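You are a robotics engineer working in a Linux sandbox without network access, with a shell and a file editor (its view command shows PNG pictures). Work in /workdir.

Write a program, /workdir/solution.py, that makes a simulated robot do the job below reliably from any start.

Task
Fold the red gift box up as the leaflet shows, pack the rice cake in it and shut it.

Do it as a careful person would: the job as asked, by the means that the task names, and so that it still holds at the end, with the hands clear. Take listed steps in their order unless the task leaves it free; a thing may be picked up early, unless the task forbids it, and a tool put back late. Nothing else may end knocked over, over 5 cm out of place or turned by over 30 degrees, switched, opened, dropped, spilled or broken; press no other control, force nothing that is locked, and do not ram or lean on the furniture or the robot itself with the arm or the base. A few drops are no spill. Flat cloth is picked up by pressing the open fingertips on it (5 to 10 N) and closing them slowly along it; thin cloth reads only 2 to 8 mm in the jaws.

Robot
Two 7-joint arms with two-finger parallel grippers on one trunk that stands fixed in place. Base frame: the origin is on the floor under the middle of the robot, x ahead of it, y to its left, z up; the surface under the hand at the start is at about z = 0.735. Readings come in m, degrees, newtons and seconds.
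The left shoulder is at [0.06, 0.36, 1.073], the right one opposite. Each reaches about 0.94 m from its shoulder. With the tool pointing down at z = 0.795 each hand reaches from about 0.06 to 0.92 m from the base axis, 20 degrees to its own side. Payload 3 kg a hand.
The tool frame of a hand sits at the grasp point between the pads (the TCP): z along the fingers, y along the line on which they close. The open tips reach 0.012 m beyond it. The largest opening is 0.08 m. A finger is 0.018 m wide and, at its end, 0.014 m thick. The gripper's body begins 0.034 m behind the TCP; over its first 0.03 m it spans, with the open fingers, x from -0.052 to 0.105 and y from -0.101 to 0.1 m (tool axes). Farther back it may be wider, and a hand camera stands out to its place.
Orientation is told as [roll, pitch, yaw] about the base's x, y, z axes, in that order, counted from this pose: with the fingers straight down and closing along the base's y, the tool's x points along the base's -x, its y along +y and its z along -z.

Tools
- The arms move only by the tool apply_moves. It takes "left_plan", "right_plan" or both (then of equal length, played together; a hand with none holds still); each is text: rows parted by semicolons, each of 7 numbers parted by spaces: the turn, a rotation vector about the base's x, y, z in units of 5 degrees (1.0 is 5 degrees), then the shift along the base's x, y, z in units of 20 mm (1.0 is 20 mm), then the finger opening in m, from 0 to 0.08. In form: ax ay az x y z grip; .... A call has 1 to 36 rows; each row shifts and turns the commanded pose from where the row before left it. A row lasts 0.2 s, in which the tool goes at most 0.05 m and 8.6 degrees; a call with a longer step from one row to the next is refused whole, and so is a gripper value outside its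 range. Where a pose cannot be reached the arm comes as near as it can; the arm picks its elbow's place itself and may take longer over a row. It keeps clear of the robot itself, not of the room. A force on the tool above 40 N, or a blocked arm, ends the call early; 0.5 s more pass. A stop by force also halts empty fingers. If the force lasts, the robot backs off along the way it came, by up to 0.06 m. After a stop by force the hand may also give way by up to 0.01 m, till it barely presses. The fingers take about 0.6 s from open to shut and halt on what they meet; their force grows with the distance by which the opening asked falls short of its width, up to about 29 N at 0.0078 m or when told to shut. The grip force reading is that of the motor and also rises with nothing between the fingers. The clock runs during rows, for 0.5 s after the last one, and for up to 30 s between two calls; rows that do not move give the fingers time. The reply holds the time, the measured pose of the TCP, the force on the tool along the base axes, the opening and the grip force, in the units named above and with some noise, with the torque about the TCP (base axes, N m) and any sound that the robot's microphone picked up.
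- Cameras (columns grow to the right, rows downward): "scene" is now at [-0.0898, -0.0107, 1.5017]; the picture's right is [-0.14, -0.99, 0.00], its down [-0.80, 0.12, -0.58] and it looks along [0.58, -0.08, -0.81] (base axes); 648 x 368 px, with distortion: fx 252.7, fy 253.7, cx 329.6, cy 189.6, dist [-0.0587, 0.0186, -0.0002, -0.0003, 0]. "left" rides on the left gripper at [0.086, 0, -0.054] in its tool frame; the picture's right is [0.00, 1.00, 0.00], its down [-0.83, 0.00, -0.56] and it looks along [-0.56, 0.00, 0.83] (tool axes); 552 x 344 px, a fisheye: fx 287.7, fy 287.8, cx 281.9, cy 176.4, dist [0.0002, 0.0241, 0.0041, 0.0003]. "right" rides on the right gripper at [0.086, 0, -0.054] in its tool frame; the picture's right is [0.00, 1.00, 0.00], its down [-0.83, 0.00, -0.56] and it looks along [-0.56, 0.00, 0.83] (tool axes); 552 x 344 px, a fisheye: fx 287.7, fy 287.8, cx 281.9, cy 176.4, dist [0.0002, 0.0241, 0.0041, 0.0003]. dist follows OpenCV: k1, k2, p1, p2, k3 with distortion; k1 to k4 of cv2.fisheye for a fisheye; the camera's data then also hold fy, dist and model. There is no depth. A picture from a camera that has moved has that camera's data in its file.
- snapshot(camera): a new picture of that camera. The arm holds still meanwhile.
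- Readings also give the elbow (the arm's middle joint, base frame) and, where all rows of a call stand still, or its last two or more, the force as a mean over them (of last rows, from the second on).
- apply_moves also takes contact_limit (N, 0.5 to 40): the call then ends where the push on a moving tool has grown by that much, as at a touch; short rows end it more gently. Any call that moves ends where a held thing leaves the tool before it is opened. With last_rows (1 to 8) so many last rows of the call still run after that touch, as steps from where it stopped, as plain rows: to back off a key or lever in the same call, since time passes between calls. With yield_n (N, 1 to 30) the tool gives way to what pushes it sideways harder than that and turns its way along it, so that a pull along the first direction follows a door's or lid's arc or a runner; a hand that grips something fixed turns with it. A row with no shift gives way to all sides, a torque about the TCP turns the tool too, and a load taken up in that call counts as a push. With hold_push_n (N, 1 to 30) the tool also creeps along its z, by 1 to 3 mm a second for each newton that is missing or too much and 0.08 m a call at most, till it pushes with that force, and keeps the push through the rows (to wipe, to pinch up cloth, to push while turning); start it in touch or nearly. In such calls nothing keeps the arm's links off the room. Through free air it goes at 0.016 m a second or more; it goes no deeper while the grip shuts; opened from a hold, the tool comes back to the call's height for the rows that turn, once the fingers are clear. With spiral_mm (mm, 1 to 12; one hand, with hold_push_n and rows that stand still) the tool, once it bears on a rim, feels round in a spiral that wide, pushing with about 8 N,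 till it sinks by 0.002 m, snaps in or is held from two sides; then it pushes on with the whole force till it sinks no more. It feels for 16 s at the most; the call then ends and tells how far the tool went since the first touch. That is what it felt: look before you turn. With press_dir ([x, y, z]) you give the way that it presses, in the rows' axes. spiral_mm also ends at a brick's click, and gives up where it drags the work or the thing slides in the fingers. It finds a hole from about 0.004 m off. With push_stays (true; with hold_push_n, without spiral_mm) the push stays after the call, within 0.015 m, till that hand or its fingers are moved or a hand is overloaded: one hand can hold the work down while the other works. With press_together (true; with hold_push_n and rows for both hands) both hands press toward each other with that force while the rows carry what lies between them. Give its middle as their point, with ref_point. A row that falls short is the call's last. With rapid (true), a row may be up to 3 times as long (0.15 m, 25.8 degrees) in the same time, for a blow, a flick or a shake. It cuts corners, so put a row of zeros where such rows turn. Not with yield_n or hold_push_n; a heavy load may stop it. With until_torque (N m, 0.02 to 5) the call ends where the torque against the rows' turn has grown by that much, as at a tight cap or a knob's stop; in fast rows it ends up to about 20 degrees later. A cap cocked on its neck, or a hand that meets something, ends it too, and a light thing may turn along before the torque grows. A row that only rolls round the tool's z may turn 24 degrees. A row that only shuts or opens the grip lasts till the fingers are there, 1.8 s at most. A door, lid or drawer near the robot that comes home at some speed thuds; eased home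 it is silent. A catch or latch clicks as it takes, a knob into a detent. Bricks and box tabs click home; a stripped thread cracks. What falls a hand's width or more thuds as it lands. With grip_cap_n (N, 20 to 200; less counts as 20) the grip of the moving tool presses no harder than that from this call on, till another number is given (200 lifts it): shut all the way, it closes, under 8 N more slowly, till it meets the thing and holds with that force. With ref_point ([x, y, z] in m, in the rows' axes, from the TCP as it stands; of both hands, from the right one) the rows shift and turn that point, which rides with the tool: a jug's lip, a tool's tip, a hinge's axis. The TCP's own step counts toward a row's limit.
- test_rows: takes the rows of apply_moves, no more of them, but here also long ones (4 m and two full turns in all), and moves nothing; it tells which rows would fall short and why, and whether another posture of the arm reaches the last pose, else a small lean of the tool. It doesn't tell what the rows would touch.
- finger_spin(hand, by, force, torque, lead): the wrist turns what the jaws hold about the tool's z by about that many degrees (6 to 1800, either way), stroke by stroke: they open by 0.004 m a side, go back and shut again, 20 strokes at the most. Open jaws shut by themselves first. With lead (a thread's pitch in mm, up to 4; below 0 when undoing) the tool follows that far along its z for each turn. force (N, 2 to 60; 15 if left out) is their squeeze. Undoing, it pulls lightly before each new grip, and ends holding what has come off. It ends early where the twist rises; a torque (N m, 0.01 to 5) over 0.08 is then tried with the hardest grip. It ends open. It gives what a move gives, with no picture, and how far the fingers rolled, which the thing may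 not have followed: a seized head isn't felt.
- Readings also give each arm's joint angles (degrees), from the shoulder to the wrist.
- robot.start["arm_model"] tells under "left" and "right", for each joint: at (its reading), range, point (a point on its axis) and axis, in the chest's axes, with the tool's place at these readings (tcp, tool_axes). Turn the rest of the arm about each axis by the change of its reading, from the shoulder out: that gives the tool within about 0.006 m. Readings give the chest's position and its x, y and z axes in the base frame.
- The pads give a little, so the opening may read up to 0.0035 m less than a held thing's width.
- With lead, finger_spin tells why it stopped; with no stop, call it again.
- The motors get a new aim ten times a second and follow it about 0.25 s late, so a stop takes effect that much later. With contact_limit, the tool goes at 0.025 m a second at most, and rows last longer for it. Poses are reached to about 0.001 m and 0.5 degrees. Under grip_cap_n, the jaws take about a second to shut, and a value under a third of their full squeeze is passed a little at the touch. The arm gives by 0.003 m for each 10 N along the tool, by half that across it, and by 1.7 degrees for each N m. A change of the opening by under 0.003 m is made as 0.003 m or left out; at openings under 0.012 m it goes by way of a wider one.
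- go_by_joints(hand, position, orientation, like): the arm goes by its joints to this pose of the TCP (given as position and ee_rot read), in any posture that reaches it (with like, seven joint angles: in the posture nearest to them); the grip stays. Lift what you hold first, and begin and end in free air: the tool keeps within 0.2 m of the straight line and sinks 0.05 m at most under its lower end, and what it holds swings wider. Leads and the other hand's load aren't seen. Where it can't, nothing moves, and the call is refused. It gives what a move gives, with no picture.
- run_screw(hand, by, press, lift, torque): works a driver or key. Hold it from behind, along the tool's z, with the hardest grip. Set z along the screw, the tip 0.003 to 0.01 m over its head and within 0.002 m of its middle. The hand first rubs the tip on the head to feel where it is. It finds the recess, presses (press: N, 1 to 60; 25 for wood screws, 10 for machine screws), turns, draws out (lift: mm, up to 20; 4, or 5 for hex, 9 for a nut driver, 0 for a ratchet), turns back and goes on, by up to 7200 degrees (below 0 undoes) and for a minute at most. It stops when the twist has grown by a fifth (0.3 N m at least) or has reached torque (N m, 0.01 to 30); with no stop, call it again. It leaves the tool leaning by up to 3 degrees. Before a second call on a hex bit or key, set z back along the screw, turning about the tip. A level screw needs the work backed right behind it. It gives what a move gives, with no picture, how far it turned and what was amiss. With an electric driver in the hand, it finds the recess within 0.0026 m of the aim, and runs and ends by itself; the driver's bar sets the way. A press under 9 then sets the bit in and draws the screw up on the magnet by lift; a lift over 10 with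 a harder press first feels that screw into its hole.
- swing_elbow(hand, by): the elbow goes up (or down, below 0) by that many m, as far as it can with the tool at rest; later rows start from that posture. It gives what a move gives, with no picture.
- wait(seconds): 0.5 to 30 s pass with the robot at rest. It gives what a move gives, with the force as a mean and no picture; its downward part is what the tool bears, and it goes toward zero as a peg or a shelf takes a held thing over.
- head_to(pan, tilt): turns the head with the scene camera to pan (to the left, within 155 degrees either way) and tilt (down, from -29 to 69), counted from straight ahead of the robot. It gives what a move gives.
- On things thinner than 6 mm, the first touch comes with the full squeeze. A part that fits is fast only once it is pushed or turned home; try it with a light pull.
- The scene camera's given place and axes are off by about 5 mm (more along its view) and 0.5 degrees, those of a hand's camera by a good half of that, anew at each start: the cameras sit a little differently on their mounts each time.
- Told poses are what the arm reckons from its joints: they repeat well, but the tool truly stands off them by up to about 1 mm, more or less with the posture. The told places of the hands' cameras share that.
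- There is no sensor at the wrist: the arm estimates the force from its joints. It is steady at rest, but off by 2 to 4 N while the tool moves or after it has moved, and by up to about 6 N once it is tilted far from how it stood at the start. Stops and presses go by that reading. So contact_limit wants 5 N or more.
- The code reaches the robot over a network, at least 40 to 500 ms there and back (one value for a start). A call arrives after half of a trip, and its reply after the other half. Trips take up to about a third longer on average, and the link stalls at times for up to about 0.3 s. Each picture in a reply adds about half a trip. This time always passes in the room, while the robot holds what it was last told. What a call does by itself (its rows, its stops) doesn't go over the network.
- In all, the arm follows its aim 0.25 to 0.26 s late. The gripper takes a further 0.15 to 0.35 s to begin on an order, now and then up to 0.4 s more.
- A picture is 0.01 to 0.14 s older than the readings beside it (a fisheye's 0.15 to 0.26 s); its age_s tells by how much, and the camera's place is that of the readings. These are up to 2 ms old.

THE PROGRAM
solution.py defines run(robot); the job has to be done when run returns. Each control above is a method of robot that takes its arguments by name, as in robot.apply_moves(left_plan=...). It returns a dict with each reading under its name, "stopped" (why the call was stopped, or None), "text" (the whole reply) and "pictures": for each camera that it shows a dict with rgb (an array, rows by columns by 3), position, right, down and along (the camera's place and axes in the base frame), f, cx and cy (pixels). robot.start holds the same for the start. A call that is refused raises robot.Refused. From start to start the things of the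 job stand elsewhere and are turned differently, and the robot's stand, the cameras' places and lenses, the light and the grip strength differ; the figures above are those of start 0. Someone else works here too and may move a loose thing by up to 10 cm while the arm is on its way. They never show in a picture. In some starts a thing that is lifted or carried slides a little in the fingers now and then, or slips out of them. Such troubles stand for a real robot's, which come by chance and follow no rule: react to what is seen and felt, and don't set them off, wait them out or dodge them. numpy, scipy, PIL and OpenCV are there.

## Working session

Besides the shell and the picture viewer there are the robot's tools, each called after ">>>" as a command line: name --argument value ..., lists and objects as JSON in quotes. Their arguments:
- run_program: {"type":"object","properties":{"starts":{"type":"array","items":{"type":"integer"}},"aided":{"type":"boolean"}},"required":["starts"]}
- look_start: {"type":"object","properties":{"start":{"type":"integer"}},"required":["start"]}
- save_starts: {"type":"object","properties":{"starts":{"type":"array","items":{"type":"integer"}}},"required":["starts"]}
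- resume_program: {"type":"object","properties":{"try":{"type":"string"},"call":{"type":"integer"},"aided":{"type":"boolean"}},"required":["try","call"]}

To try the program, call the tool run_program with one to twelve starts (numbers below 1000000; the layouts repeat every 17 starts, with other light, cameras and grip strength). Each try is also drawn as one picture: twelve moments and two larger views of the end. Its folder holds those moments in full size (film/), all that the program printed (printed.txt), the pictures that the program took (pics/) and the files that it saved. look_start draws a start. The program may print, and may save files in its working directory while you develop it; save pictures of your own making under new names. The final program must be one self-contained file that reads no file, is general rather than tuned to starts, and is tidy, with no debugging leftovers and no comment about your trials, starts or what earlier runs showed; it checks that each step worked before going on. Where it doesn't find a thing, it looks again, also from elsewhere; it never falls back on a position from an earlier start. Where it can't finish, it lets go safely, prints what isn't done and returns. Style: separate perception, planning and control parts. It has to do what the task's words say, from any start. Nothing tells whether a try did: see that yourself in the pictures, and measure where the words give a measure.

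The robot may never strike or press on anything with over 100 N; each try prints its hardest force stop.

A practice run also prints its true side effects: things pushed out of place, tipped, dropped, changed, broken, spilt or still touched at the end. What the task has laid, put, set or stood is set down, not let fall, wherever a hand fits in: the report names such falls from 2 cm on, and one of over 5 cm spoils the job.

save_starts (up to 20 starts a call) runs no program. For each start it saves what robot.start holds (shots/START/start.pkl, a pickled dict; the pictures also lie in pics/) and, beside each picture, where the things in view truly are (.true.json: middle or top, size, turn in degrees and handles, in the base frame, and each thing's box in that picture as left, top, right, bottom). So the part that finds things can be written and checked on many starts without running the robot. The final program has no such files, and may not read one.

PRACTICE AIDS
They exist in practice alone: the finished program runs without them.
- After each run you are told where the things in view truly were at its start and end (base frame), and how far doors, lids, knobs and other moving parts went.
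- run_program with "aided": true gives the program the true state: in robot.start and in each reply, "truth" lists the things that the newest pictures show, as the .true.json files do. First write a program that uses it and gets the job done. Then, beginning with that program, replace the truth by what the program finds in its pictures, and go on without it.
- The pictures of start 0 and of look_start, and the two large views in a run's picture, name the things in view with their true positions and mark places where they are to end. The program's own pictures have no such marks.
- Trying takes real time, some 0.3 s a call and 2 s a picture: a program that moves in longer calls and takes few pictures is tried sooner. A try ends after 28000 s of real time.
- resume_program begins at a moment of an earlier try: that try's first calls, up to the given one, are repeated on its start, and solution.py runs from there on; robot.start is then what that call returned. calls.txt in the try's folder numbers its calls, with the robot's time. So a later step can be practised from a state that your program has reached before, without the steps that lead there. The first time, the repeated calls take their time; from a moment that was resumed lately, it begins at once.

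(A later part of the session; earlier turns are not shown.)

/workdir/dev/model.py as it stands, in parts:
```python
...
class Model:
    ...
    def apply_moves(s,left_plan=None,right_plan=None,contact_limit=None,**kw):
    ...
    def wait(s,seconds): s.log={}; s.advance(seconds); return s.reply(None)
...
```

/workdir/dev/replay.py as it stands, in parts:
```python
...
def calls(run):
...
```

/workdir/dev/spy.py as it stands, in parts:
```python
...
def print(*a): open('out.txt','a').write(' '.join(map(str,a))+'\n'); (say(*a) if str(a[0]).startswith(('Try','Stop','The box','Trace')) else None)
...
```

>>> run_program --starts '[14,116,214,219,217,210,209,211,105]' --aided true

```text
start 14: the program ran to its end; ended at 45 s after 29 calls; force stops 0; side effects: gift roll broken; picture: runs/054_start14/film.png
truly, at the start (base frame, m): red gift box middle [0.383, -0.075, 0.745], turned -89.0 degrees; rice cake middle [0.549, 0.181, 0.765], turned -161.0 degrees; red gift box inside top [0.387, -0.075, 0.747], turned -89.0 degrees; red gift box right lid wing middle [0.534, -0.181, 0.745], turned to 0.0 degrees (shut 90.0, open 0.0); red gift box right back ear middle [0.458, -0.189, 0.745], turned to 0.0 degrees (shut 90.0, open 0.0); red gift box right inner wall middle [0.385, -0.267, 0.745], turned to -0.0 degrees (shut 90.0, open 0.0); red gift box right wall top middle [0.384, -0.235, 0.745], turned to -0.0 degrees (shut 90.0, open 0.0); red gift box right outer wall middle [0.384, -0.203, 0.745], turned to 0.0 degrees (shut 90.0, open 0.0); gift box leaflet middle [0.746, -0.071, 0.877], turned -89.0 degrees; red gift box lid middle [0.533, -0.073, 0.745], turned to -0.0 degrees (shut 90.0, open 0.0); red gift box tuck flap middle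 [0.604, -0.072, 0.745], turned to -0.0 degrees (shut 90.0, open 0.0); gift box work board middle [0.568, -0.073, 0.739], turned -89.0 degrees; red gift box left lid wing middle [0.532, 0.035, 0.745], turned to 0.0 degrees (shut 90.0, open 0.0); red gift box left back ear middle [0.456, 0.041, 0.745], turned to 0.0 degrees (shut 90.0, open 0.0); red gift box left inner wall middle [0.381, 0.118, 0.745], turned to -0.0 degrees (shut 90.0, open 0.0); red gift box back wall middle [0.459, -0.074, 0.745], turned to -0.0 degrees (shut 90.0, open 0.0)
truly, at the end (base frame, m): red gift box middle [0.383, -0.075, 0.745], turned -89.0 degrees; rice cake middle [0.549, 0.181, 0.765], turned -161.0 degrees; red gift box inside top [0.387, -0.075, 0.747], turned -89.0 degrees; red gift box left lid wing middle [0.532, 0.035, 0.745], turned to 0.0 degrees (shut 90.0, open 0.0); red gift box left back ear middle [0.456, 0.041, 0.745], turned to 0.0 degrees (shut 90.0, open 0.0); red gift box left inner wall middle [0.381, 0.118, 0.745], turned to -0.0 degrees (shut 90.0, open 0.0); red gift box left wall top middle [0.381, 0.086, 0.745], turned to -0.0 degrees (shut 90.0, open 0.0); red gift box left outer wall middle [0.381, 0.053, 0.745], turned to 0.0 degrees (shut 90.0, open 0.0); red gift box lid middle [0.533, -0.073, 0.745], turned to -0.0 degrees (shut 90.0, open 0.0); gift box work board middle [0.568, -0.073, 0.739], turned -89.0 degrees; red gift box tuck flap middle [0.604, -0.072, 0.745], turned to -0.0 degrees (shut 90.0, open 0.0); red gift box back wall middle [0.459, -0.074, 0.745], turned to -0.0 degrees (shut 90.0, open 0.0); red gift box right lid wing middle [0.534, -0.181, 0.745], turned to 0.0 degrees (shut 90.0, open 0.0); red gift box left front ear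 middle [0.307, 0.04, 0.745], turned to -0.0 degrees (shut 90.0, open 0.0); red gift box right back ear middle [0.458, -0.189, 0.745], turned to 0.0 degrees (shut 90.0, open 0.0); red gift box right inner wall middle [0.385, -0.267, 0.745], turned to -0.0 degrees (shut 90.0, open 0.0)
truly, parts that move: red gift box right lid wing turns from 90 (shut) to 0 (open) degrees: 0 at the start, 0 to 0 on the way, 0 at the end; red gift box right back ear turns from 90 (shut) to 0 (open) degrees: 0 at the start, 0 to 0 on the way, 0 at the end; red gift box right inner wall turns from 90 (shut) to 0 (open) degrees: -0 at the start, -0 to -0 on the way, -0 at the end; red gift box right wall top turns from 90 (shut) to 0 (open) degrees: -0 at the start, -0 to -0 on the way, -0 at the end; red gift box right outer wall turns from 90 (shut) to 0 (open) degrees: 0 at the start, 0 to 0 on the way, 0 at the end; red gift box lid turns from 90 (shut) to 0 (open) degrees: -0 at the start, -0 to -0 on the way, -0 at the end; red gift box tuck flap turns from 90 (shut) to 0 (open) degrees: -0 at the start, -0 to -0 on the way, -0 at the end; red gift box left lid wing turns from 90 (shut) to 0 (open) degrees: 0 at the start, 0 to 0 on the way, 0 at the end

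start 116: the program ran to its end; ended at 51 s after 29 calls; force stops 0; side effects: gift roll broken; picture: runs/054_start116/film.png
truly, at the start (base frame, m): red gift box middle [0.383, -0.075, 0.745], turned -89.0 degrees; rice cake middle [0.549, 0.181, 0.765], turned -161.0 degrees; red gift box inside top [0.387, -0.075, 0.747], turned -89.0 degrees; gift box leaflet middle [0.746, -0.071, 0.877], turned -89.0 degrees; red gift box right lid wing middle [0.534, -0.181, 0.745], turned to 0.0 degrees (shut 90.0, open 0.0); red gift box tuck flap middle [0.604, -0.073, 0.745], turned to -0.0 degrees (shut 90.0, open 0.0); red gift box right back ear middle [0.458, -0.189, 0.745], turned to 0.0 degrees (shut 90.0, open 0.0); gift box work board middle [0.568, -0.073, 0.739], turned -89.0 degrees; red gift box lid middle [0.533, -0.073, 0.745], turned to -0.0 degrees (shut 90.0, open 0.0); red gift box left lid wing middle [0.532, 0.035, 0.745], turned to 0.0 degrees (shut 90.0, open 0.0); red gift box back wall middle [0.459, -0.074, 0.745], turned to -0.0 degrees (shut 90.0, open 0.0); red gift box left back ear middle [0.456, 0.041, 0.745], turned to 0.0 degrees (shut 90.0, open 0.0); red gift box right outer wall middle [0.384, -0.203, 0.745], turned to 0.0 degrees (shut 90.0, open 0.0); red gift box right wall top middle [0.384, -0.236, 0.745], turned to -0.0 degrees (shut 90.0, open 0.0); red gift box left inner wall middle [0.381, 0.118, 0.745], turned to -0.0 degrees (shut 90.0, open 0.0); red gift box right inner wall middle [0.384, -0.268, 0.745], turned to -0.0 degrees (shut 90.0, open 0.0)
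truly, at the end (base frame, m): red gift box middle [0.383, -0.075, 0.745], turned -89.0 degrees; rice cake middle [0.55, 0.181, 0.765], turned -161.0 degrees; red gift box inside top [0.387, -0.075, 0.747], turned -89.0 degrees; red gift box left lid wing middle [0.532, 0.035, 0.745], turned to 0.0 degrees (shut 90.0, open 0.0); red gift box left back ear middle [0.456, 0.041, 0.745], turned to 0.0 degrees (shut 90.0, open 0.0); red gift box left inner wall middle [0.381, 0.118, 0.745], turned to -0.0 degrees (shut 90.0, open 0.0); red gift box left wall top middle [0.381, 0.086, 0.745], turned to -0.0 degrees (shut 90.0, open 0.0); red gift box left outer wall middle [0.381, 0.053, 0.745], turned to 0.0 degrees (shut 90.0, open 0.0); red gift box lid middle [0.533, -0.073, 0.745], turned to -0.0 degrees (shut 90.0, open 0.0); gift box work board middle [0.568, -0.073, 0.739], turned -89.0 degrees; red gift box tuck flap middle [0.604, -0.073, 0.745], turned to -0.0 degrees (shut 90.0, open 0.0); red gift box back wall middle [0.459, -0.074, 0.745], turned to -0.0 degrees (shut 90.0, open 0.0); gift box leaflet middle [0.746, -0.071, 0.877], turned -89.0 degrees; red gift box left front ear middle [0.307, 0.04, 0.745], turned to -0.0 degrees (shut 90.0, open 0.0); red gift box right lid wing middle [0.534, -0.181, 0.745], turned to 0.0 degrees (shut 90.0, open 0.0); red gift box right back ear middle [0.458, -0.189, 0.745], turned to 0.0 degrees (shut 90.0, open 0.0)
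truly, parts that move: red gift box right lid wing turns from 90 (shut) to 0 (open) degrees: 0 at the start, 0 to 0 on the way, 0 at the end; red gift box tuck flap turns from 90 (shut) to 0 (open) degrees: -0 at the start, -0 to -0 on the way, -0 at the end; red gift box right back ear turns from 90 (shut) to 0 (open) degrees: 0 at the start, 0 to 0 on the way, 0 at the end; red gift box lid turns from 90 (shut) to 0 (open) degrees: -0 at the start, -0 to -0 on the way, -0 at the end; red gift box left lid wing turns from 90 (shut) to 0 (open) degrees: 0 at the start, 0 to 0 on the way, 0 at the end; red gift box back wall turns from 90 (shut) to 0 (open) degrees: -0 at the start, -0 to -0 on the way, -0 at the end; red gift box left back ear turns from 90 (shut) to 0 (open) degrees: 0 at the start, 0 to 0 on the way, 0 at the end; red gift box right outer wall turns from 90 (shut) to 0 (open) degrees: 0 at the start, 0 to 0 on the way, 0 at the end

start 214: the program ran to its end; ended at 47 s after 29 calls; force stops 0; side effects: gift roll broken; picture: runs/054_start214/film.png
truly, at the start (base frame, m): red gift box middle [0.385, -0.126, 0.745], turned -89.0 degrees; rice cake middle [0.511, 0.109, 0.765], turned -166.0 degrees; red gift box inside top [0.389, -0.126, 0.747], turned -89.0 degrees; red gift box right inner wall middle [0.39, -0.319, 0.745], turned to -0.0 degrees (shut 90.0, open 0.0); red gift box right back ear middle [0.462, -0.239, 0.745], turned to 0.0 degrees (shut 90.0, open 0.0); red gift box right wall top middle [0.389, -0.287, 0.745], turned to -0.0 degrees (shut 90.0, open 0.0); red gift box right outer wall middle [0.388, -0.254, 0.745], turned to 0.0 degrees (shut 90.0, open 0.0); red gift box right lid wing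 middle [0.538, -0.23, 0.745], turned to 0.0 degrees (shut 90.0, open 0.0); red gift box right front ear middle [0.313, -0.243, 0.745], turned to -0.0 degrees (shut 90.0, open 0.0); red gift box back wall middle [0.461, -0.124, 0.745], turned to -0.0 degrees (shut 90.0, open 0.0); red gift box lid middle [0.535, -0.122, 0.745], turned to -0.0 degrees (shut 90.0, open 0.0); red gift box left lid wing middle [0.532, -0.014, 0.745], turned to 0.0 degrees (shut 90.0, open 0.0); gift box leaflet middle [0.748, -0.117, 0.877], turned -89.0 degrees; gift box work board middle [0.57, -0.121, 0.739], turned -89.0 degrees; red gift box tuck flap middle [0.606, -0.12, 0.745], turned to -0.0 degrees (shut 90.0, open 0.0); red gift box front wall middle [0.309, -0.128, 0.745], turned to 0.0 degrees (shut 90.0, open 0.0)
truly, at the end (base frame, m): red gift box middle [0.385, -0.126, 0.745], turned -89.0 degrees; rice cake middle [0.51, 0.11, 0.765], turned -166.0 degrees; red gift box inside top [0.389, -0.126, 0.747], turned -89.0 degrees; red gift box left lid wing middle [0.532, -0.014, 0.745], turned to 0.0 degrees (shut 90.0, open 0.0); red gift box left back ear middle [0.456, -0.009, 0.745], turned to 0.0 degrees (shut 90.0, open 0.0); red gift box left inner wall middle [0.38, 0.067, 0.745], turned to -0.0 degrees (shut 90.0, open 0.0); red gift box left wall top middle [0.381, 0.035, 0.745], turned to -0.0 degrees (shut 90.0, open 0.0); red gift box left outer wall middle [0.382, 0.002, 0.745], turned to 0.0 degrees (shut 90.0, open 0.0); red gift box lid middle [0.535, -0.122, 0.745], turned to -0.0 degrees (shut 90.0, open 0.0); red gift box left front ear middle [0.307, -0.013, 0.745], turned to -0.0 degrees (shut 90.0, open 0.0); red gift box back wall middle [0.461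, -0.124, 0.745], turned to -0.0 degrees (shut 90.0, open 0.0); gift box work board middle [0.57, -0.121, 0.739], turned -89.0 degrees; red gift box tuck flap middle [0.606, -0.12, 0.745], turned to -0.0 degrees (shut 90.0, open 0.0); red gift box right inner wall middle [0.39, -0.319, 0.745], turned to -0.0 degrees (shut 90.0, open 0.0); red gift box right back ear middle [0.462, -0.239, 0.745], turned to 0.0 degrees (shut 90.0, open 0.0); red gift box right wall top middle [0.389, -0.287, 0.745], turned to -0.0 degrees (shut 90.0, open 0.0)
truly, parts that move: red gift box right inner wall turns from 90 (shut) to 0 (open) degrees: -0 at the start, -0 to -0 on the way, -0 at the end; red gift box right back ear turns from 90 (shut) to 0 (open) degrees: 0 at the start, 0 to 0 on the way, 0 at the end; red gift box right wall top turns from 90 (shut) to 0 (open) degrees: -0 at the start, -0 to -0 on the way, -0 at the end; red gift box right outer wall turns from 90 (shut) to 0 (open) degrees: 0 at the start, 0 to 0 on the way, 0 at the end; red gift box right lid wing turns from 90 (shut) to 0 (open) degrees: 0 at the start, 0 to 0 on the way, 0 at the end; red gift box right front ear turns from 90 (shut) to 0 (open) degrees: -0 at the start, -0 to -0 on the way, -0 at the end; red gift box back wall turns from 90 (shut) to 0 (open) degrees: -0 at the start, -0 to -0 on the way, -0 at the end; red gift box lid turns from 90 (shut) to 0 (open) degrees: -0 at the start, -0 to -0 on the way, -0 at the end

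start 219: the program ran to its end; ended at 46 s after 29 calls; force stops 0; side effects: gift roll broken; picture: runs/054_start219/film.png
truly, at the start (base frame, m): red gift box middle [0.364, -0.133, 0.745], turned -88.0 degrees; rice cake middle [0.507, 0.112, 0.765], turned 130.0 degrees; red gift box inside top [0.368, -0.132, 0.747], turned -88.0 degrees; red gift box right lid wing middle [0.517, -0.236, 0.745], turned to 0.0 degrees (shut 90.0, open 0.0); red gift box right back ear middle [0.442, -0.245, 0.745], turned to 0.0 degrees (shut 90.0, open 0.0); red gift box lid middle [0.514, -0.128, 0.745], turned to -0.0 degrees (shut 90.0, open 0.0); gift box leaflet middle [0.727, -0.121, 0.877], turned -88.0 degrees; red gift box right wall top middle [0.369, -0.293, 0.745], turned to -0.0 degrees (shut 90.0, open 0.0); red gift box right inner wall middle [0.37, -0.325, 0.745], turned to -0.0 degrees (shut 90.0, open 0.0); red gift box right outer wall middle [0.368, -0.261, 0.745], turned to 0.0 degrees (shut 90.0, open 0.0); red gift box tuck flap middle [0.585, -0.126, 0.745], turned to -0.0 degrees (shut 90.0, open 0.0); gift box work board middle [0.549, -0.127, 0.739], turned -88.0 degrees; red gift box back wall middle [0.44, -0.13, 0.745], turned to -0.0 degrees (shut 90.0, open 0.0); red gift box right front ear middle [0.293, -0.25, 0.745], turned to -0.0 degrees (shut 90.0, open 0.0); red gift box left lid wing middle [0.51, -0.02, 0.745], turned to 0.0 degrees (shut 90.0, open 0.0); red gift box front wall middle [0.288, -0.135, 0.745], turned to 0.0 degrees (shut 90.0, open 0.0)
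truly, at the end (base frame, m): red gift box middle [0.364, -0.133, 0.745], turned -88.0 degrees; rice cake middle [0.507, 0.112, 0.765], turned 130.0 degrees; red gift box inside top [0.368, -0.132, 0.747], turned -88.0 degrees; red gift box left lid wing middle [0.51, -0.02, 0.745], turned to 0.0 degrees (shut 90.0, open 0.0); red gift box left back ear middle [0.434, -0.015, 0.745], turned to 0.0 degrees (shut 90.0, open 0.0); red gift box left inner wall middle [0.358, 0.06, 0.745], turned to -0.0 degrees (shut 90.0, open 0.0); red gift box left wall top middle [0.359, 0.028, 0.745], turned to -0.0 degrees (shut 90.0, open 0.0); red gift box left outer wall middle [0.36, -0.005, 0.745], turned to 0.0 degrees (shut 90.0, open 0.0); red gift box lid middle [0.514, -0.128, 0.745], turned to -0.0 degrees (shut 90.0, open 0.0); gift box work board middle [0.549, -0.127, 0.739], turned -88.0 degrees; red gift box tuck flap middle [0.585, -0.126, 0.745], turned to -0.0 degrees (shut 90.0, open 0.0); red gift box back wall middle [0.44, -0.13, 0.745], turned to -0.0 degrees (shut 90.0, open 0.0); red gift box left front ear middle [0.286, -0.02, 0.745], turned to -0.0 degrees (shut 90.0, open 0.0); red gift box right lid wing middle [0.517, -0.236, 0.745], turned to 0.0 degrees (shut 90.0, open 0.0); red gift box right back ear middle [0.442, -0.245, 0.745], turned to 0.0 degrees (shut 90.0, open 0.0); gift box leaflet middle [0.727, -0.121, 0.877], turned -88.0 degrees
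truly, parts that move: red gift box right lid wing turns from 90 (shut) to 0 (open) degrees: 0 at the start, 0 to 0 on the way, 0 at the end; red gift box right back ear turns from 90 (shut) to 0 (open) degrees: 0 at the start, 0 to 0 on the way, 0 at the end; red gift box lid turns from 90 (shut) to 0 (open) degrees: -0 at the start, -0 to -0 on the way, -0 at the end; red gift box right wall top turns from 90 (shut) to 0 (open) degrees: -0 at the start, -0 to -0 on the way, -0 at the end; red gift box right inner wall turns from 90 (shut) to 0 (open) degrees: -0 at the start, -0 to -0 on the way, -0 at the end; red gift box right outer wall turns from 90 (shut) to 0 (open) degrees: 0 at the start, 0 to 0 on the way, 0 at the end; red gift box tuck flap turns from 90 (shut) to 0 (open) degrees: -0 at the start, -0 to -0 on the way, -0 at the end; red gift box back wall turns from 90 (shut) to 0 (open) degrees: -0 at the start, -0 to -0 on the way, -0 at the end

start 217: the program ran to its end; ended at 41 s after 29 calls; force stops 0; side effects: none; picture: runs/054_start217/film.png
truly, at the start (base frame, m): red gift box middle [0.42, -0.109, 0.745], turned -89.0 degrees; rice cake middle [0.524, 0.124, 0.765], turned -92.0 degrees; red gift box inside top [0.424, -0.109, 0.747], turned -89.0 degrees; red gift box right inner wall middle [0.425, -0.302, 0.745], turned to -0.0 degrees (shut 90.0, open 0.0); red gift box right wall top middle [0.424, -0.27, 0.745], turned to -0.0 degrees (shut 90.0, open 0.0); red gift box right outer wall middle [0.423, -0.237, 0.745], turned to 0.0 degrees (shut 90.0, open 0.0); red gift box right back ear middle [0.497, -0.222, 0.745], turned to 0.0 degrees (shut 90.0, open 0.0); red gift box right front ear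 middle [0.348, -0.226, 0.745], turned to -0.0 degrees (shut 90.0, open 0.0); red gift box right lid wing middle [0.572, -0.214, 0.745], turned to 0.0 degrees (shut 90.0, open 0.0); red gift box left inner wall middle [0.415, 0.083, 0.745], turned to -0.0 degrees (shut 90.0, open 0.0); red gift box back wall middle [0.496, -0.107, 0.745], turned to -0.0 degrees (shut 90.0, open 0.0); red gift box left wall top middle [0.416, 0.051, 0.745], turned to -0.0 degrees (shut 90.0, open 0.0); red gift box front wall middle [0.344, -0.111, 0.745], turned to 0.0 degrees (shut 90.0, open 0.0); red gift box left back ear middle [0.491, 0.008, 0.745], turned to 0.0 degrees (shut 90.0, open 0.0); red gift box left lid wing middle [0.567, 0.003, 0.745], turned to 0.0 degrees (shut 90.0, open 0.0); red gift box left outer wall middle [0.417, 0.019, 0.745], turned to 0.0 degrees (shut 90.0, open 0.0)
truly, at the end (base frame, m): red gift box middle [0.42, -0.109, 0.745], turned -89.0 degrees; rice cake middle [0.524, 0.124, 0.765], turned -92.0 degrees; red gift box inside top [0.424, -0.109, 0.747], turned -89.0 degrees; red gift box left inner wall middle [0.415, 0.083, 0.745], turned to -0.0 degrees (shut 90.0, open 0.0); red gift box left back ear middle [0.491, 0.008, 0.745], turned to 0.0 degrees (shut 90.0, open 0.0); red gift box left lid wing middle [0.567, 0.003, 0.745], turned to 0.0 degrees (shut 90.0, open 0.0); red gift box left wall top middle [0.416, 0.051, 0.745], turned to -0.0 degrees (shut 90.0, open 0.0); red gift box left outer wall middle [0.417, 0.019, 0.745], turned to 0.0 degrees (shut 90.0, open 0.0); red gift box left front ear middle [0.342, 0.004, 0.745], turned to -0.0 degrees (shut 90.0, open 0.0); red gift box back wall middle [0.496, -0.107, 0.745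], turned to -0.0 degrees (shut 90.0, open 0.0); red gift box right inner wall middle [0.425, -0.302, 0.745], turned to -0.0 degrees (shut 90.0, open 0.0); red gift box lid middle [0.57, -0.106, 0.745], turned to -0.0 degrees (shut 90.0, open 0.0); red gift box right wall top middle [0.424, -0.27, 0.745], turned to -0.0 degrees (shut 90.0, open 0.0); red gift box right outer wall middle [0.423, -0.237, 0.745], turned to 0.0 degrees (shut 90.0, open 0.0); gift box work board middle [0.605, -0.105, 0.739], turned -89.0 degrees; red gift box right back ear middle [0.497, -0.222, 0.745], turned to 0.0 degrees (shut 90.0, open 0.0)
truly, parts that move: red gift box right inner wall turns from 90 (shut) to 0 (open) degrees: -0 at the start, -0 to -0 on the way, -0 at the end; red gift box right wall top turns from 90 (shut) to 0 (open) degrees: -0 at the start, -0 to -0 on the way, -0 at the end; red gift box right outer wall turns from 90 (shut) to 0 (open) degrees: 0 at the start, 0 to 0 on the way, 0 at the end; red gift box right back ear turns from 90 (shut) to 0 (open) degrees: 0 at the start, 0 to 0 on the way, 0 at the end; red gift box right front ear turns from 90 (shut) to 0 (open) degrees: -0 at the start, -0 to -0 on the way, -0 at the end; red gift box right lid wing turns from 90 (shut) to 0 (open) degrees: 0 at the start, 0 to 0 on the way, 0 at the end; red gift box left inner wall turns from 90 (shut) to 0 (open) degrees: -0 at the start, -0 to -0 on the way, -0 at the end; red gift box back wall turns from 90 (shut) to 0 (open) degrees: -0 at the start, -0 to -0 on the way, -0 at the end

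start 210: the program ran to its end; ended at 40 s after 29 calls; force stops 0; side effects: none; picture: runs/054_start210/film.png
truly, at the start (base frame, m): red gift box middle [0.434, -0.14, 0.745], turned -91.0 degrees; rice cake middle [0.545, 0.095, 0.765], turned 59.0 degrees; red gift box inside top [0.438, -0.14, 0.747], turned -91.0 degrees; red gift box left inner wall middle [0.439, 0.053, 0.745], turned to -0.0 degrees (shut 90.0, open 0.0); red gift box left wall top middle [0.438, 0.021, 0.745], turned to -0.0 degrees (shut 90.0, open 0.0); red gift box left outer wall middle [0.437, -0.012, 0.745], turned to 0.0 degrees (shut 90.0, open 0.0); red gift box left back ear middle [0.511, -0.026, 0.745], turned to 0.0 degrees (shut 90.0, open 0.0); red gift box right back ear middle [0.506, -0.256, 0.745], turned to 0.0 degrees (shut 90.0, open 0.0); red gift box right lid wing middle [0.581, -0.251, 0.745], turned to 0.0 degrees (shut 90.0, open 0.0); red gift box right outer wall middle [0.431, -0.268, 0.745], turned to 0.0 degrees (shut 90.0, open 0.0); red gift box right wall top middle [0.43, -0.3, 0.745], turned to -0.0 degrees (shut 90.0, open 0.0); red gift box left front ear middle [0.362, -0.023, 0.745], turned to -0.0 degrees (shut 90.0, open 0.0); red gift box left lid wing middle [0.587, -0.035, 0.745], turned to 0.0 degrees (shut 90.0, open 0.0); red gift box right inner wall middle [0.429, -0.332, 0.745], turned to -0.0 degrees (shut 90.0, open 0.0); red gift box back wall middle [0.51, -0.141, 0.745], turned to -0.0 degrees (shut 90.0, open 0.0); red gift box lid middle [0.585, -0.143, 0.745], turned to -0.0 degrees (shut 90.0, open 0.0)
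truly, at the end (base frame, m): red gift box middle [0.434, -0.14, 0.745], turned -91.0 degrees; rice cake middle [0.545, 0.095, 0.765], turned 59.0 degrees; red gift box inside top [0.438, -0.14, 0.747], turned -91.0 degrees; red gift box left inner wall middle [0.439, 0.053, 0.745], turned to -0.0 degrees (shut 90.0, open 0.0); red gift box left back ear middle [0.511, -0.026, 0.745], turned to 0.0 degrees (shut 90.0, open 0.0); red gift box left wall top middle [0.438, 0.021, 0.745], turned to -0.0 degrees (shut 90.0, open 0.0); red gift box left lid wing middle [0.587, -0.035, 0.745], turned to 0.0 degrees (shut 90.0, open 0.0); red gift box left outer wall middle [0.437, -0.012, 0.745], turned to 0.0 degrees (shut 90.0, open 0.0); red gift box left front ear middle [0.362, -0.023, 0.745], turned to -0.0 degrees (shut 90.0, open 0.0); red gift box back wall middle [0.51, -0.141, 0.745], turned to -0.0 degrees (shut 90.0, open 0.0); red gift box lid middle [0.585, -0.143, 0.745], turned to -0.0 degrees (shut 90.0, open 0.0); gift box work board middle [0.619, -0.144, 0.739], turned -91.0 degrees; red gift box tuck flap middle [0.655, -0.145, 0.745], turned to -0.0 degrees (shut 90.0, open 0.0); red gift box right back ear middle [0.506, -0.256, 0.745], turned to 0.0 degrees (shut 90.0, open 0.0); red gift box right lid wing middle [0.581, -0.251, 0.745], turned to 0.0 degrees (shut 90.0, open 0.0); red gift box right outer wall middle [0.431, -0.268, 0.745], turned to 0.0 degrees (shut 90.0, open 0.0)
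truly, parts that move: red gift box left inner wall turns from 90 (shut) to 0 (open) degrees: -0 at the start, -0 to -0 on the way, -0 at the end; red gift box left wall top turns from 90 (shut) to 0 (open) degrees: -0 at the start, -0 to -0 on the way, -0 at the end; red gift box left outer wall turns from 90 (shut) to 0 (open) degrees: 0 at the start, 0 to 0 on the way, 0 at the end; red gift box left back ear turns from 90 (shut) to 0 (open) degrees: 0 at the start, 0 to 0 on the way, 0 at the end; red gift box right back ear turns from 90 (shut) to 0 (open) degrees: 0 at the start, 0 to 0 on the way, 0 at the end; red gift box right lid wing turns from 90 (shut) to 0 (open) degrees: 0 at the start, 0 to 0 on the way, 0 at the end; red gift box right outer wall turns from 90 (shut) to 0 (open) degrees: 0 at the start, 0 to 0 on the way, 0 at the end; red gift box right wall top turns from 90 (shut) to 0 (open) degrees: -0 at the start, -0 to -0 on the way, -0 at the end

start 209: the program ran to its end; ended at 36 s after 29 calls; force stops 0; side effects: none; picture: runs/054_start209/film.png
truly, at the start (base frame, m): red gift box middle [0.464, -0.135, 0.745], turned -88.0 degrees; rice cake middle [0.605, 0.141, 0.765], turned 11.0 degrees; red gift box inside top [0.468, -0.135, 0.747], turned -88.0 degrees; red gift box right back ear middle [0.543, -0.247, 0.745], turned to 0.0 degrees (shut 90.0, open 0.0); red gift box right lid wing middle [0.618, -0.237, 0.745], turned to 0.0 degrees (shut 90.0, open 0.0); red gift box right inner wall middle [0.472, -0.328, 0.745], turned to -0.0 degrees (shut 90.0, open 0.0); red gift box right wall top middle [0.471, -0.296, 0.745], turned to -0.0 degrees (shut 90.0, open 0.0); red gift box right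 outer wall middle [0.469, -0.263, 0.745], turned to 0.0 degrees (shut 90.0, open 0.0); red gift box right front ear middle [0.394, -0.253, 0.745], turned to -0.0 degrees (shut 90.0, open 0.0); red gift box back wall middle [0.54, -0.132, 0.745], turned to -0.0 degrees (shut 90.0, open 0.0); red gift box lid middle [0.615, -0.129, 0.745], turned to -0.0 degrees (shut 90.0, open 0.0); gift box work board middle [0.649, -0.128, 0.739], turned -88.0 degrees; red gift box left lid wing middle [0.61, -0.021, 0.745], turned to 0.0 degrees (shut 90.0, open 0.0); red gift box tuck flap middle [0.685, -0.126, 0.745], turned to -0.0 degrees (shut 90.0, open 0.0); red gift box left back ear middle [0.534, -0.017, 0.745], turned to 0.0 degrees (shut 90.0, open 0.0); red gift box front wall middle [0.389, -0.138, 0.745], turned to 0.0 degrees (shut 90.0, open 0.0)
truly, at the end (base frame, m): red gift box middle [0.464, -0.135, 0.745], turned -88.0 degrees; rice cake middle [0.605, 0.141, 0.765], turned 11.0 degrees; red gift box inside top [0.468, -0.135, 0.747], turned -88.0 degrees; red gift box left lid wing middle [0.61, -0.021, 0.745], turned to 0.0 degrees (shut 90.0, open 0.0); red gift box left inner wall middle [0.457, 0.058, 0.745], turned to -0.0 degrees (shut 90.0, open 0.0); red gift box left back ear middle [0.534, -0.017, 0.745], turned to 0.0 degrees (shut 90.0, open 0.0); red gift box left wall top middle [0.458, 0.026, 0.745], turned to -0.0 degrees (shut 90.0, open 0.0); red gift box left outer wall middle [0.459, -0.007, 0.745], turned to 0.0 degrees (shut 90.0, open 0.0); red gift box right back ear middle [0.543, -0.247, 0.745], turned to 0.0 degrees (shut 90.0, open 0.0); red gift box right lid wing middle [0.618, -0.237, 0.745], turned to 0.0 degrees (shut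 90.0, open 0.0); red gift box right inner wall middle [0.472, -0.328, 0.745], turned to -0.0 degrees (shut 90.0, open 0.0); red gift box right wall top middle [0.471, -0.296, 0.745], turned to -0.0 degrees (shut 90.0, open 0.0); red gift box right outer wall middle [0.469, -0.263, 0.745], turned to 0.0 degrees (shut 90.0, open 0.0); red gift box lid middle [0.615, -0.129, 0.745], turned to -0.0 degrees (shut 90.0, open 0.0); red gift box left front ear middle [0.385, -0.023, 0.745], turned to -0.0 degrees (shut 90.0, open 0.0); gift box work board middle [0.649, -0.128, 0.739], turned -88.0 degrees
truly, parts that move: red gift box right back ear turns from 90 (shut) to 0 (open) degrees: 0 at the start, 0 to 0 on the way, 0 at the end; red gift box right lid wing turns from 90 (shut) to 0 (open) degrees: 0 at the start, 0 to 0 on the way, 0 at the end; red gift box right inner wall turns from 90 (shut) to 0 (open) degrees: -0 at the start, -0 to -0 on the way, -0 at the end; red gift box right wall top turns from 90 (shut) to 0 (open) degrees: -0 at the start, -0 to -0 on the way, -0 at the end; red gift box right outer wall turns from 90 (shut) to 0 (open) degrees: 0 at the start, 0 to 0 on the way, 0 at the end; red gift box right front ear turns from 90 (shut) to 0 (open) degrees: -0 at the start, -0 to -0 on the way, -0 at the end; red gift box back wall turns from 90 (shut) to 0 (open) degrees: -0 at the start, -0 to -0 on the way, -0 at the end; red gift box lid turns from 90 (shut) to 0 (open) degrees: -0 at the start, -0 to -0 on the way, -0 at the end

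start 211: the program ran to its end; ended at 50 s after 29 calls; force stops 0; side effects: none; picture: runs/054_start211/film.png
truly, at the start (base frame, m): red gift box middle [0.617, -0.108, 0.745], turned -43.0 degrees; rice cake middle [0.569, 0.121, 0.765], turned 51.0 degrees; red gift box inside top [0.62, -0.105, 0.747], turned -43.0 degrees; red gift box right front ear middle [0.65, -0.241, 0.745], turned to -0.0 degrees (shut 90.0, open 0.0); red gift box front wall middle [0.565, -0.163, 0.745], turned to 0.0 degrees (shut 90.0, open 0.0); red gift box right outer wall middle [0.71, -0.195, 0.745], turned to 0.0 degrees (shut 90.0, open 0.0); red gift box right wall top middle [0.734, -0.218, 0.745], turned to -0.0 degrees (shut 90.0, open 0.0); red gift box right inner wall middle [0.758, -0.24, 0.745], turned to -0.0 degrees (shut 90.0, open 0.0); red gift box left inner wall middle [0.476, 0.024, 0.745], turned to -0.0 degrees (shut 90.0, open 0.0); red gift box left wall top middle [0.5, 0.002, 0.745], turned to -0.0 degrees (shut 90.0, open 0.0); red gift box left back ear middle [0.584, 0.025, 0.745], turned to 0.0 degrees (shut 90.0, open 0.0); red gift box left lid wing middle [0.641, 0.076, 0.745], turned to 0.0 degrees (shut 90.0, open 0.0); red gift box right back ear middle [0.752, -0.132, 0.745], turned to 0.0 degrees (shut 90.0, open 0.0); red gift box left outer wall middle [0.524, -0.02, 0.745], turned to 0.0 degrees (shut 90.0, open 0.0); red gift box left front ear middle [0.482, -0.083, 0.745], turned to -0.0 degrees (shut 90.0, open 0.0); red gift box back wall middle [0.669, -0.052, 0.745], turned to -0.0 degrees (shut 90.0, open 0.0)
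truly, at the end (base frame, m): red gift box middle [0.617, -0.108, 0.745], turned -43.0 degrees; rice cake middle [0.559, 0.176, 0.765], turned 50.0 degrees; red gift box inside top [0.62, -0.105, 0.747], turned -43.0 degrees; red gift box left lid wing middle [0.641, 0.076, 0.745], turned to 0.0 degrees (shut 90.0, open 0.0); red gift box left back ear middle [0.584, 0.025, 0.745], turned to 0.0 degrees (shut 90.0, open 0.0); red gift box left inner wall middle [0.476, 0.024, 0.745], turned to -0.0 degrees (shut 90.0, open 0.0); red gift box left wall top middle [0.5, 0.002, 0.745], turned to -0.0 degrees (shut 90.0, open 0.0); red gift box left outer wall middle [0.524, -0.02, 0.745], turned to 0.0 degrees (shut 90.0, open 0.0); red gift box lid middle [0.72, 0.002, 0.745], turned to -0.0 degrees (shut 90.0, open 0.0); gift box work board middle [0.744, 0.027, 0.739], turned -43.0 degrees; red gift box tuck flap middle [0.768, 0.054, 0.745], turned to -0.0 degrees (shut 90.0, open 0.0); red gift box right front ear middle [0.65, -0.241, 0.745], turned to 0.0 degrees (shut 90.0, open 0.0); red gift box back wall middle [0.669, -0.052, 0.745], turned to -0.0 degrees (shut 90.0, open 0.0); red gift box left front ear middle [0.482, -0.083, 0.745], turned to -0.0 degrees (shut 90.0, open 0.0); red gift box front wall middle [0.565, -0.163, 0.745], turned to 0.0 degrees (shut 90.0, open 0.0); red gift box right outer wall middle [0.71, -0.195, 0.745], turned to 0.0 degrees (shut 90.0, open 0.0)
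truly, parts that move: red gift box right front ear turns from 90 (shut) to 0 (open) degrees: -0 at the start, -0 to -0 on the way, 0 at the end; red gift box front wall turns from 90 (shut) to 0 (open) degrees: 0 at the start, 0 to 0 on the way, 0 at the end; red gift box right outer wall turns from 90 (shut) to 0 (open) degrees: 0 at the start, 0 to 0 on the way, 0 at the end; red gift box right wall top turns from 90 (shut) to 0 (open) degrees: -0 at the start, -0 to -0 on the way, -0 at the end; red gift box right inner wall turns from 90 (shut) to 0 (open) degrees: -0 at the start, -0 to -0 on the way, -0 at the end; red gift box left inner wall turns from 90 (shut) to 0 (open) degrees: -0 at the start, -0 to -0 on the way, -0 at the end; red gift box left wall top turns from 90 (shut) to 0 (open) degrees: -0 at the start, -0 to -0 on the way, -0 at the end; red gift box left back ear turns from 90 (shut) to 0 (open) degrees: 0 at the start, 0 to 0 on the way, 0 at the end

start 105: the program ran to its end; ended at 52 s after 30 calls; force stops 0; side effects: none; picture: runs/054_start105/film.png
truly, at the start (base frame, m): red gift box middle [0.409, -0.23, 0.745], turned -88.0 degrees; rice cake middle [0.55, 0.029, 0.765], turned -34.0 degrees; red gift box inside top [0.413, -0.23, 0.747], turned -88.0 degrees; red gift box right inner wall middle [0.415, -0.423, 0.745], turned to -0.0 degrees (shut 90.0, open 0.0); red gift box right wall top middle [0.414, -0.391, 0.745], turned to -0.0 degrees (shut 90.0, open 0.0); red gift box right back ear middle [0.487, -0.343, 0.745], turned to 0.0 degrees (shut 90.0, open 0.0); red gift box right lid wing middle [0.562, -0.334, 0.745], turned to 0.0 degrees (shut 90.0, open 0.0); red gift box right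 outer wall middle [0.413, -0.358, 0.745], turned to 0.0 degrees (shut 90.0, open 0.0); red gift box left inner wall middle [0.404, -0.037, 0.745], turned to -0.0 degrees (shut 90.0, open 0.0); red gift box left wall top middle [0.405, -0.069, 0.745], turned to -0.0 degrees (shut 90.0, open 0.0); red gift box right front ear middle [0.338, -0.347, 0.745], turned to -0.0 degrees (shut 90.0, open 0.0); red gift box left outer wall middle [0.405, -0.102, 0.745], turned to 0.0 degrees (shut 90.0, open 0.0); red gift box back wall middle [0.485, -0.228, 0.745], turned to -0.0 degrees (shut 90.0, open 0.0); red gift box left back ear middle [0.48, -0.113, 0.745], turned to 0.0 degrees (shut 90.0, open 0.0); red gift box lid middle [0.56, -0.226, 0.745], turned to -0.0 degrees (shut 90.0, open 0.0); red gift box left front ear middle [0.331, -0.117, 0.745], turned to -0.0 degrees (shut 90.0, open 0.0)
truly, at the end (base frame, m): red gift box middle [0.409, -0.23, 0.745], turned -88.0 degrees; rice cake middle [0.55, 0.03, 0.765], turned -34.0 degrees; red gift box inside top [0.413, -0.23, 0.747], turned -88.0 degrees; red gift box left lid wing middle [0.556, -0.117, 0.745], turned to 0.0 degrees (shut 90.0, open 0.0); red gift box left back ear middle [0.48, -0.113, 0.745], turned to 0.0 degrees (shut 90.0, open 0.0); red gift box left inner wall middle [0.404, -0.037, 0.745], turned to -0.0 degrees (shut 90.0, open 0.0); red gift box left wall top middle [0.405, -0.069, 0.745], turned to -0.0 degrees (shut 90.0, open 0.0); red gift box left outer wall middle [0.405, -0.102, 0.745], turned to 0.0 degrees (shut 90.0, open 0.0); red gift box lid middle [0.56, -0.226, 0.745], turned to -0.0 degrees (shut 90.0, open 0.0); gift box work board middle [0.594, -0.225, 0.739],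 turned -88.0 degrees; red gift box left front ear middle [0.331, -0.117, 0.745], turned to -0.0 degrees (shut 90.0, open 0.0); red gift box back wall middle [0.485, -0.228, 0.745], turned to -0.0 degrees (shut 90.0, open 0.0); red gift box tuck flap middle [0.63, -0.223, 0.745], turned to -0.0 degrees (shut 90.0, open 0.0); red gift box right inner wall middle [0.415, -0.423, 0.745], turned to -0.0 degrees (shut 90.0, open 0.0); red gift box right wall top middle [0.414, -0.391, 0.745], turned to -0.0 degrees (shut 90.0, open 0.0); red gift box right back ear middle [0.487, -0.343, 0.745], turned to 0.0 degrees (shut 90.0, open 0.0)
truly, parts that move: red gift box right inner wall turns from 90 (shut) to 0 (open) degrees: -0 at the start, -0 to -0 on the way, -0 at the end; red gift box right wall top turns from 90 (shut) to 0 (open) degrees: -0 at the start, -0 to -0 on the way, -0 at the end; red gift box right back ear turns from 90 (shut) to 0 (open) degrees: 0 at the start, 0 to 0 on the way, 0 at the end; red gift box right lid wing turns from 90 (shut) to 0 (open) degrees: 0 at the start, 0 to 0 on the way, 0 at the end; red gift box right outer wall turns from 90 (shut) to 0 (open) degrees: 0 at the start, 0 to 0 on the way, 0 at the end; red gift box left inner wall turns from 90 (shut) to 0 (open) degrees: -0 at the start, -0 to -0 on the way, -0 at the end; red gift box left wall top turns from 90 (shut) to 0 (open) degrees: -0 at the start, -0 to -0 on the way, -0 at the end; red gift box right front ear turns from 90 (shut) to 0 (open) degrees: -0 at the start, -0 to -0 on the way, -0 at the end
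```

```bash
cd /workdir; for r in runs/054*; do echo -n "$r: "; cat $r/out.txt; done
```

```text
runs/054_start105: 15.4 35.8/7.2@17.0 35.8 35.8 35.8 35.8 35.8/7.8@20.9 | air 0 0, 0 0, 0 0, 0 0,
runs/054_start116: 14.2 29.9/15.7!@16.1 34.2 34.8 34.7 34.7 34.7/1.7@20.1 | air 0 0, 0 0, 0 0, 0 0,
runs/054_start14: 14.6 34.0/23.4@15.9 34.2 29.8 34.2 34.6 34.6/1.5@18.2 | air 0 0, 0 1, 0 0, 0 0,
runs/054_start209: 9.1 35.5/7.4@11.1 35.5 35.5 35.5 35.5 35.5/8.3@12.7 | air 0 0, 0 0, 0 0, 0 0,
runs/054_start210: 12.9 36.0/7.7@14.8 36.0 36.0 36.0 36.0 36.0/7.2@16.2 | air 0 0, 0 0, 0 0, 0 0,
runs/054_start211: 14.9 36.7/6.8@16.3 36.7 36.7 36.7 36.7 36.7/6.7@19.8 | air 0 -0, 0 -0, 0 1, 0 -0,
runs/054_start214: 11.9 35.0/10.1@13.4 34.7 33.7 35.1 33.9 33.9/2.4@16.9 | air 0 0, 0 0, 0 -0, 0 1,
runs/054_start217: 13.5 33.6/10.4!@14.8 33.6 33.6 33.6 33.6 33.6/10.3@16.5 | air 0 0, 0 0, 0 0, 0 0,
runs/054_start219: 11.2 34.7/9.9@12.8 34.2 32.7 34.4 34.3 34.3/1.6@16.2 | air 0 -0, 0 -0, 0 -0, 0 -0,
```

```bash
cd /workdir; python3 - <<'EOF'
import glob,numpy as np
for r in sorted(glob.glob('runs/054*')):
    L=[l.split() for l in open(r+'/calls.txt')]; t=np.array([float(l[1]) for l in L]); d=np.diff(t)[-16:]
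    print(r[9:],'close',d[0::4].round(1),'open',d[2::4].round(1),'wait %.2f'%d[1::2].mean(),'| net close %.2f open %.2f'%(np.median(d[0::4])-np.median(d[1::2])+.6,np.median(d[2::4])-np.median(d[1::2])+.6))
EOF
tail -22 runs/054_start219/calls.txt | tr '\n' ';'
```

```text
start105 close [2.  2.2 1.8 2. ] open [1.9 1.9 1.8 1.7] wait 1.52 | net close 1.10 open 0.95
start116 close [2.  2.  2.2 1.9] open [1.7 1.9 1.7 1.7] wait 1.51 | net close 1.10 open 0.80
start14 close [1.5 1.5 1.7 1.7] open [1.8 1.7 1.5 1.7] wait 1.31 | net close 0.90 open 1.00
start209 close [1.7 1.6 1.4 1.6] open [1.3 1.6 1.3 1.4] wait 1.15 | net close 1.05 open 0.80
start210 close [1.6 1.8 1.6 1.7] open [1.5 1.4 1.4 1.4] wait 1.15 | net close 1.10 open 0.85
start211 close [2.1 1.8 1.8 1.8] open [1.8 1.9 1.8 1.8] wait 1.45 | net close 0.95 open 0.95
start214 close [1.7 2.1 1.8 1.9] open [1.7 1.7 1.6 1.9] wait 1.45 | net close 1.00 open 0.85
start217 close [1.6 1.7 1.8 1.4] open [1.4 1.5 1.6 1.5] wait 1.16 | net close 1.05 open 0.90
start219 close [1.8 2.1 1.8 1.8] open [1.6 1.6 1.9 1.9] wait 1.44 | net close 1.00 open 0.95
8 14.1 s snapshot;9 14.7 s snapshot;10 16.2 s wait;11 16.6 s snapshot;12 18.3 s apply_moves;13 19.4 s apply_moves;14 21.2 s apply_moves;15 22.7 s wait;16 24.3 s apply_moves;17 25.7 s wait;18 27.8 s apply_moves;19 29.3 s wait;20 30.9 s apply_moves;21 32.3 s wait;22 34.1 s apply_moves;23 35.5 s wait;24 37.4 s apply_moves;25 38.9 s wait;26 40.7 s apply_moves;27 42.1 s wait;28 44.0 s apply_moves;29 45.4 s wait;
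```

```bash
cd /workdir; head -6 runs/054_start219/calls.txt runs/054_start210/calls.txt; cat > dev/g6.py <<'EOF'
import numpy as np
def run(robot):
    out=[]
    def rd(r): out.append('%.1f/%.1f%s'%(r['left_finger_gap']*1000,r['left_grip_force'],'!' if r['stopped'] else '')); return r
    def rows(*gs,**k): return robot.apply_moves(left_plan=';'.join('0 0 0 0 0 %g %g'%((g[1]/20,g[0]/1000) if isinstance(g,tuple) else (0,g/1000)) for g in gs),**k)
    for a,b in eval(ORDER):
        out.append('| %s>%s'%(a,b))
        for g in a: rows(g)
        rd(rows(*b)); r=rd(robot.wait(seconds=0.8))
        if r['left_finger_gap']<0.037 and r['left_grip_force']<3.5: break
    print('X',*out)
EOF
(echo 'ORDER="[([g],[34.2]) for g in (65.5,68,62.5,77,75,80,58,56,53,50,47)]"'; cat dev/g6.py) > solution.py
```

```text
==> runs/054_start219/calls.txt <==
1 2.6 s go_by_joints
2 6.7 s go_by_joints
3 8.9 s apply_moves
4 11.2 s apply_moves
5 12.8 s apply_moves
6 13.1 s snapshot

==> runs/054_start210/calls.txt <==
1 3.4 s go_by_joints
2 7.2 s go_by_joints
3 10.9 s apply_moves
4 12.9 s apply_moves
5 14.8 s apply_moves
6 14.8 s snapshot
```

>>> resume_program --try "054_start219" --call 4 --aided true

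```text
start 219: the program ran to its end; ended at 21 s after 6 calls; force stops 0; side effects: gift roll broken; gift roll is still touched; picture: runs/055_start219/film.png
truly, at the start (base frame, m): red gift box middle [0.364, -0.133, 0.745], turned -88.0 degrees; rice cake middle [0.507, 0.112, 0.765], turned 130.0 degrees; red gift box inside top [0.368, -0.132, 0.747], turned -88.0 degrees; red gift box right lid wing middle [0.517, -0.236, 0.745], turned to 0.0 degrees (shut 90.0, open 0.0); red gift box right back ear middle [0.442, -0.245, 0.745], turned to 0.0 degrees (shut 90.0, open 0.0); red gift box lid middle [0.514, -0.128, 0.745], turned to -0.0 degrees (shut 90.0, open 0.0); gift box leaflet middle [0.727, -0.121, 0.877], turned -88.0 degrees; red gift box right wall top middle [0.369, -0.293, 0.745], turned to -0.0 degrees (shut 90.0, open 0.0); red gift box right inner wall middle [0.37, -0.325, 0.745], turned to -0.0 degrees (shut 90.0, open 0.0); red gift box right outer wall middle [0.368, -0.261, 0.745], turned to 0.0 degrees (shut 90.0, open 0.0); red gift box tuck flap middle [0.585, -0.126, 0.745], turned to -0.0 degrees (shut 90.0, open 0.0); gift box work board middle [0.549, -0.127, 0.739], turned -88.0 degrees; red gift box back wall middle [0.44, -0.13, 0.745], turned to -0.0 degrees (shut 90.0, open 0.0); red gift box right front ear middle [0.293, -0.25, 0.745], turned to -0.0 degrees (shut 90.0, open 0.0); red gift box left lid wing middle [0.51, -0.02, 0.745], turned to 0.0 degrees (shut 90.0, open 0.0); red gift box front wall middle [0.288, -0.135, 0.745], turned to 0.0 degrees (shut 90.0, open 0.0)
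truly, at the end (base frame, m): red gift box middle [0.364, -0.133, 0.745], turned -88.0 degrees; rice cake middle [0.507, 0.112, 0.765], turned 130.0 degrees; red gift box inside top [0.368, -0.132, 0.747], turned -88.0 degrees; red gift box left lid wing middle [0.51, -0.02, 0.745], turned to 0.0 degrees (shut 90.0, open 0.0); red gift box left back ear middle [0.434, -0.015, 0.745], turned to 0.0 degrees (shut 90.0, open 0.0); red gift box left inner wall middle [0.358, 0.06, 0.745], turned to -0.0 degrees (shut 90.0, open 0.0); red gift box left wall top middle [0.359, 0.028, 0.745], turned to -0.0 degrees (shut 90.0, open 0.0); red gift box left outer wall middle [0.36, -0.005, 0.745], turned to 0.0 degrees (shut 90.0, open 0.0); red gift box lid middle [0.514, -0.128, 0.745], turned to -0.0 degrees (shut 90.0, open 0.0); gift box work board middle [0.549, -0.127, 0.739], turned -88.0 degrees; red gift box tuck flap middle [0.585, -0.126, 0.745], turned to -0.0 degrees (shut 90.0, open 0.0); red gift box back wall middle [0.44, -0.13, 0.745], turned to -0.0 degrees (shut 90.0, open 0.0); red gift box left front ear middle [0.286, -0.02, 0.745], turned to -0.0 degrees (shut 90.0, open 0.0); red gift box right lid wing middle [0.517, -0.236, 0.745], turned to 0.0 degrees (shut 90.0, open 0.0); red gift box right back ear middle [0.442, -0.245, 0.745], turned to 0.0 degrees (shut 90.0, open 0.0); gift box leaflet middle [0.727, -0.121, 0.877], turned -88.0 degrees
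truly, parts that move: red gift box right lid wing turns from 90 (shut) to 0 (open) degrees: 0 at the start, 0 to 0 on the way, 0 at the end; red gift box right back ear turns from 90 (shut) to 0 (open) degrees: 0 at the start, 0 to 0 on the way, 0 at the end; red gift box lid turns from 90 (shut) to 0 (open) degrees: -0 at the start, -0 to -0 on the way, -0 at the end; red gift box right wall top turns from 90 (shut) to 0 (open) degrees: -0 at the start, -0 to -0 on the way, -0 at the end; red gift box right inner wall turns from 90 (shut) to 0 (open) degrees: -0 at the start, -0 to -0 on the way, -0 at the end; red gift box right outer wall turns from 90 (shut) to 0 (open) degrees: 0 at the start, 0 to 0 on the way, 0 at the end; red gift box tuck flap turns from 90 (shut) to 0 (open) degrees: -0 at the start, -0 to -0 on the way, -0 at the end; red gift box back wall turns from 90 (shut) to 0 (open) degrees: -0 at the start, -0 to -0 on the way, -0 at the end
X | [65.5]>[34.2] 29.1/15.9! 30.3/18.9 | [68]>[34.2] 34.5/3.1 34.3/2.3
```

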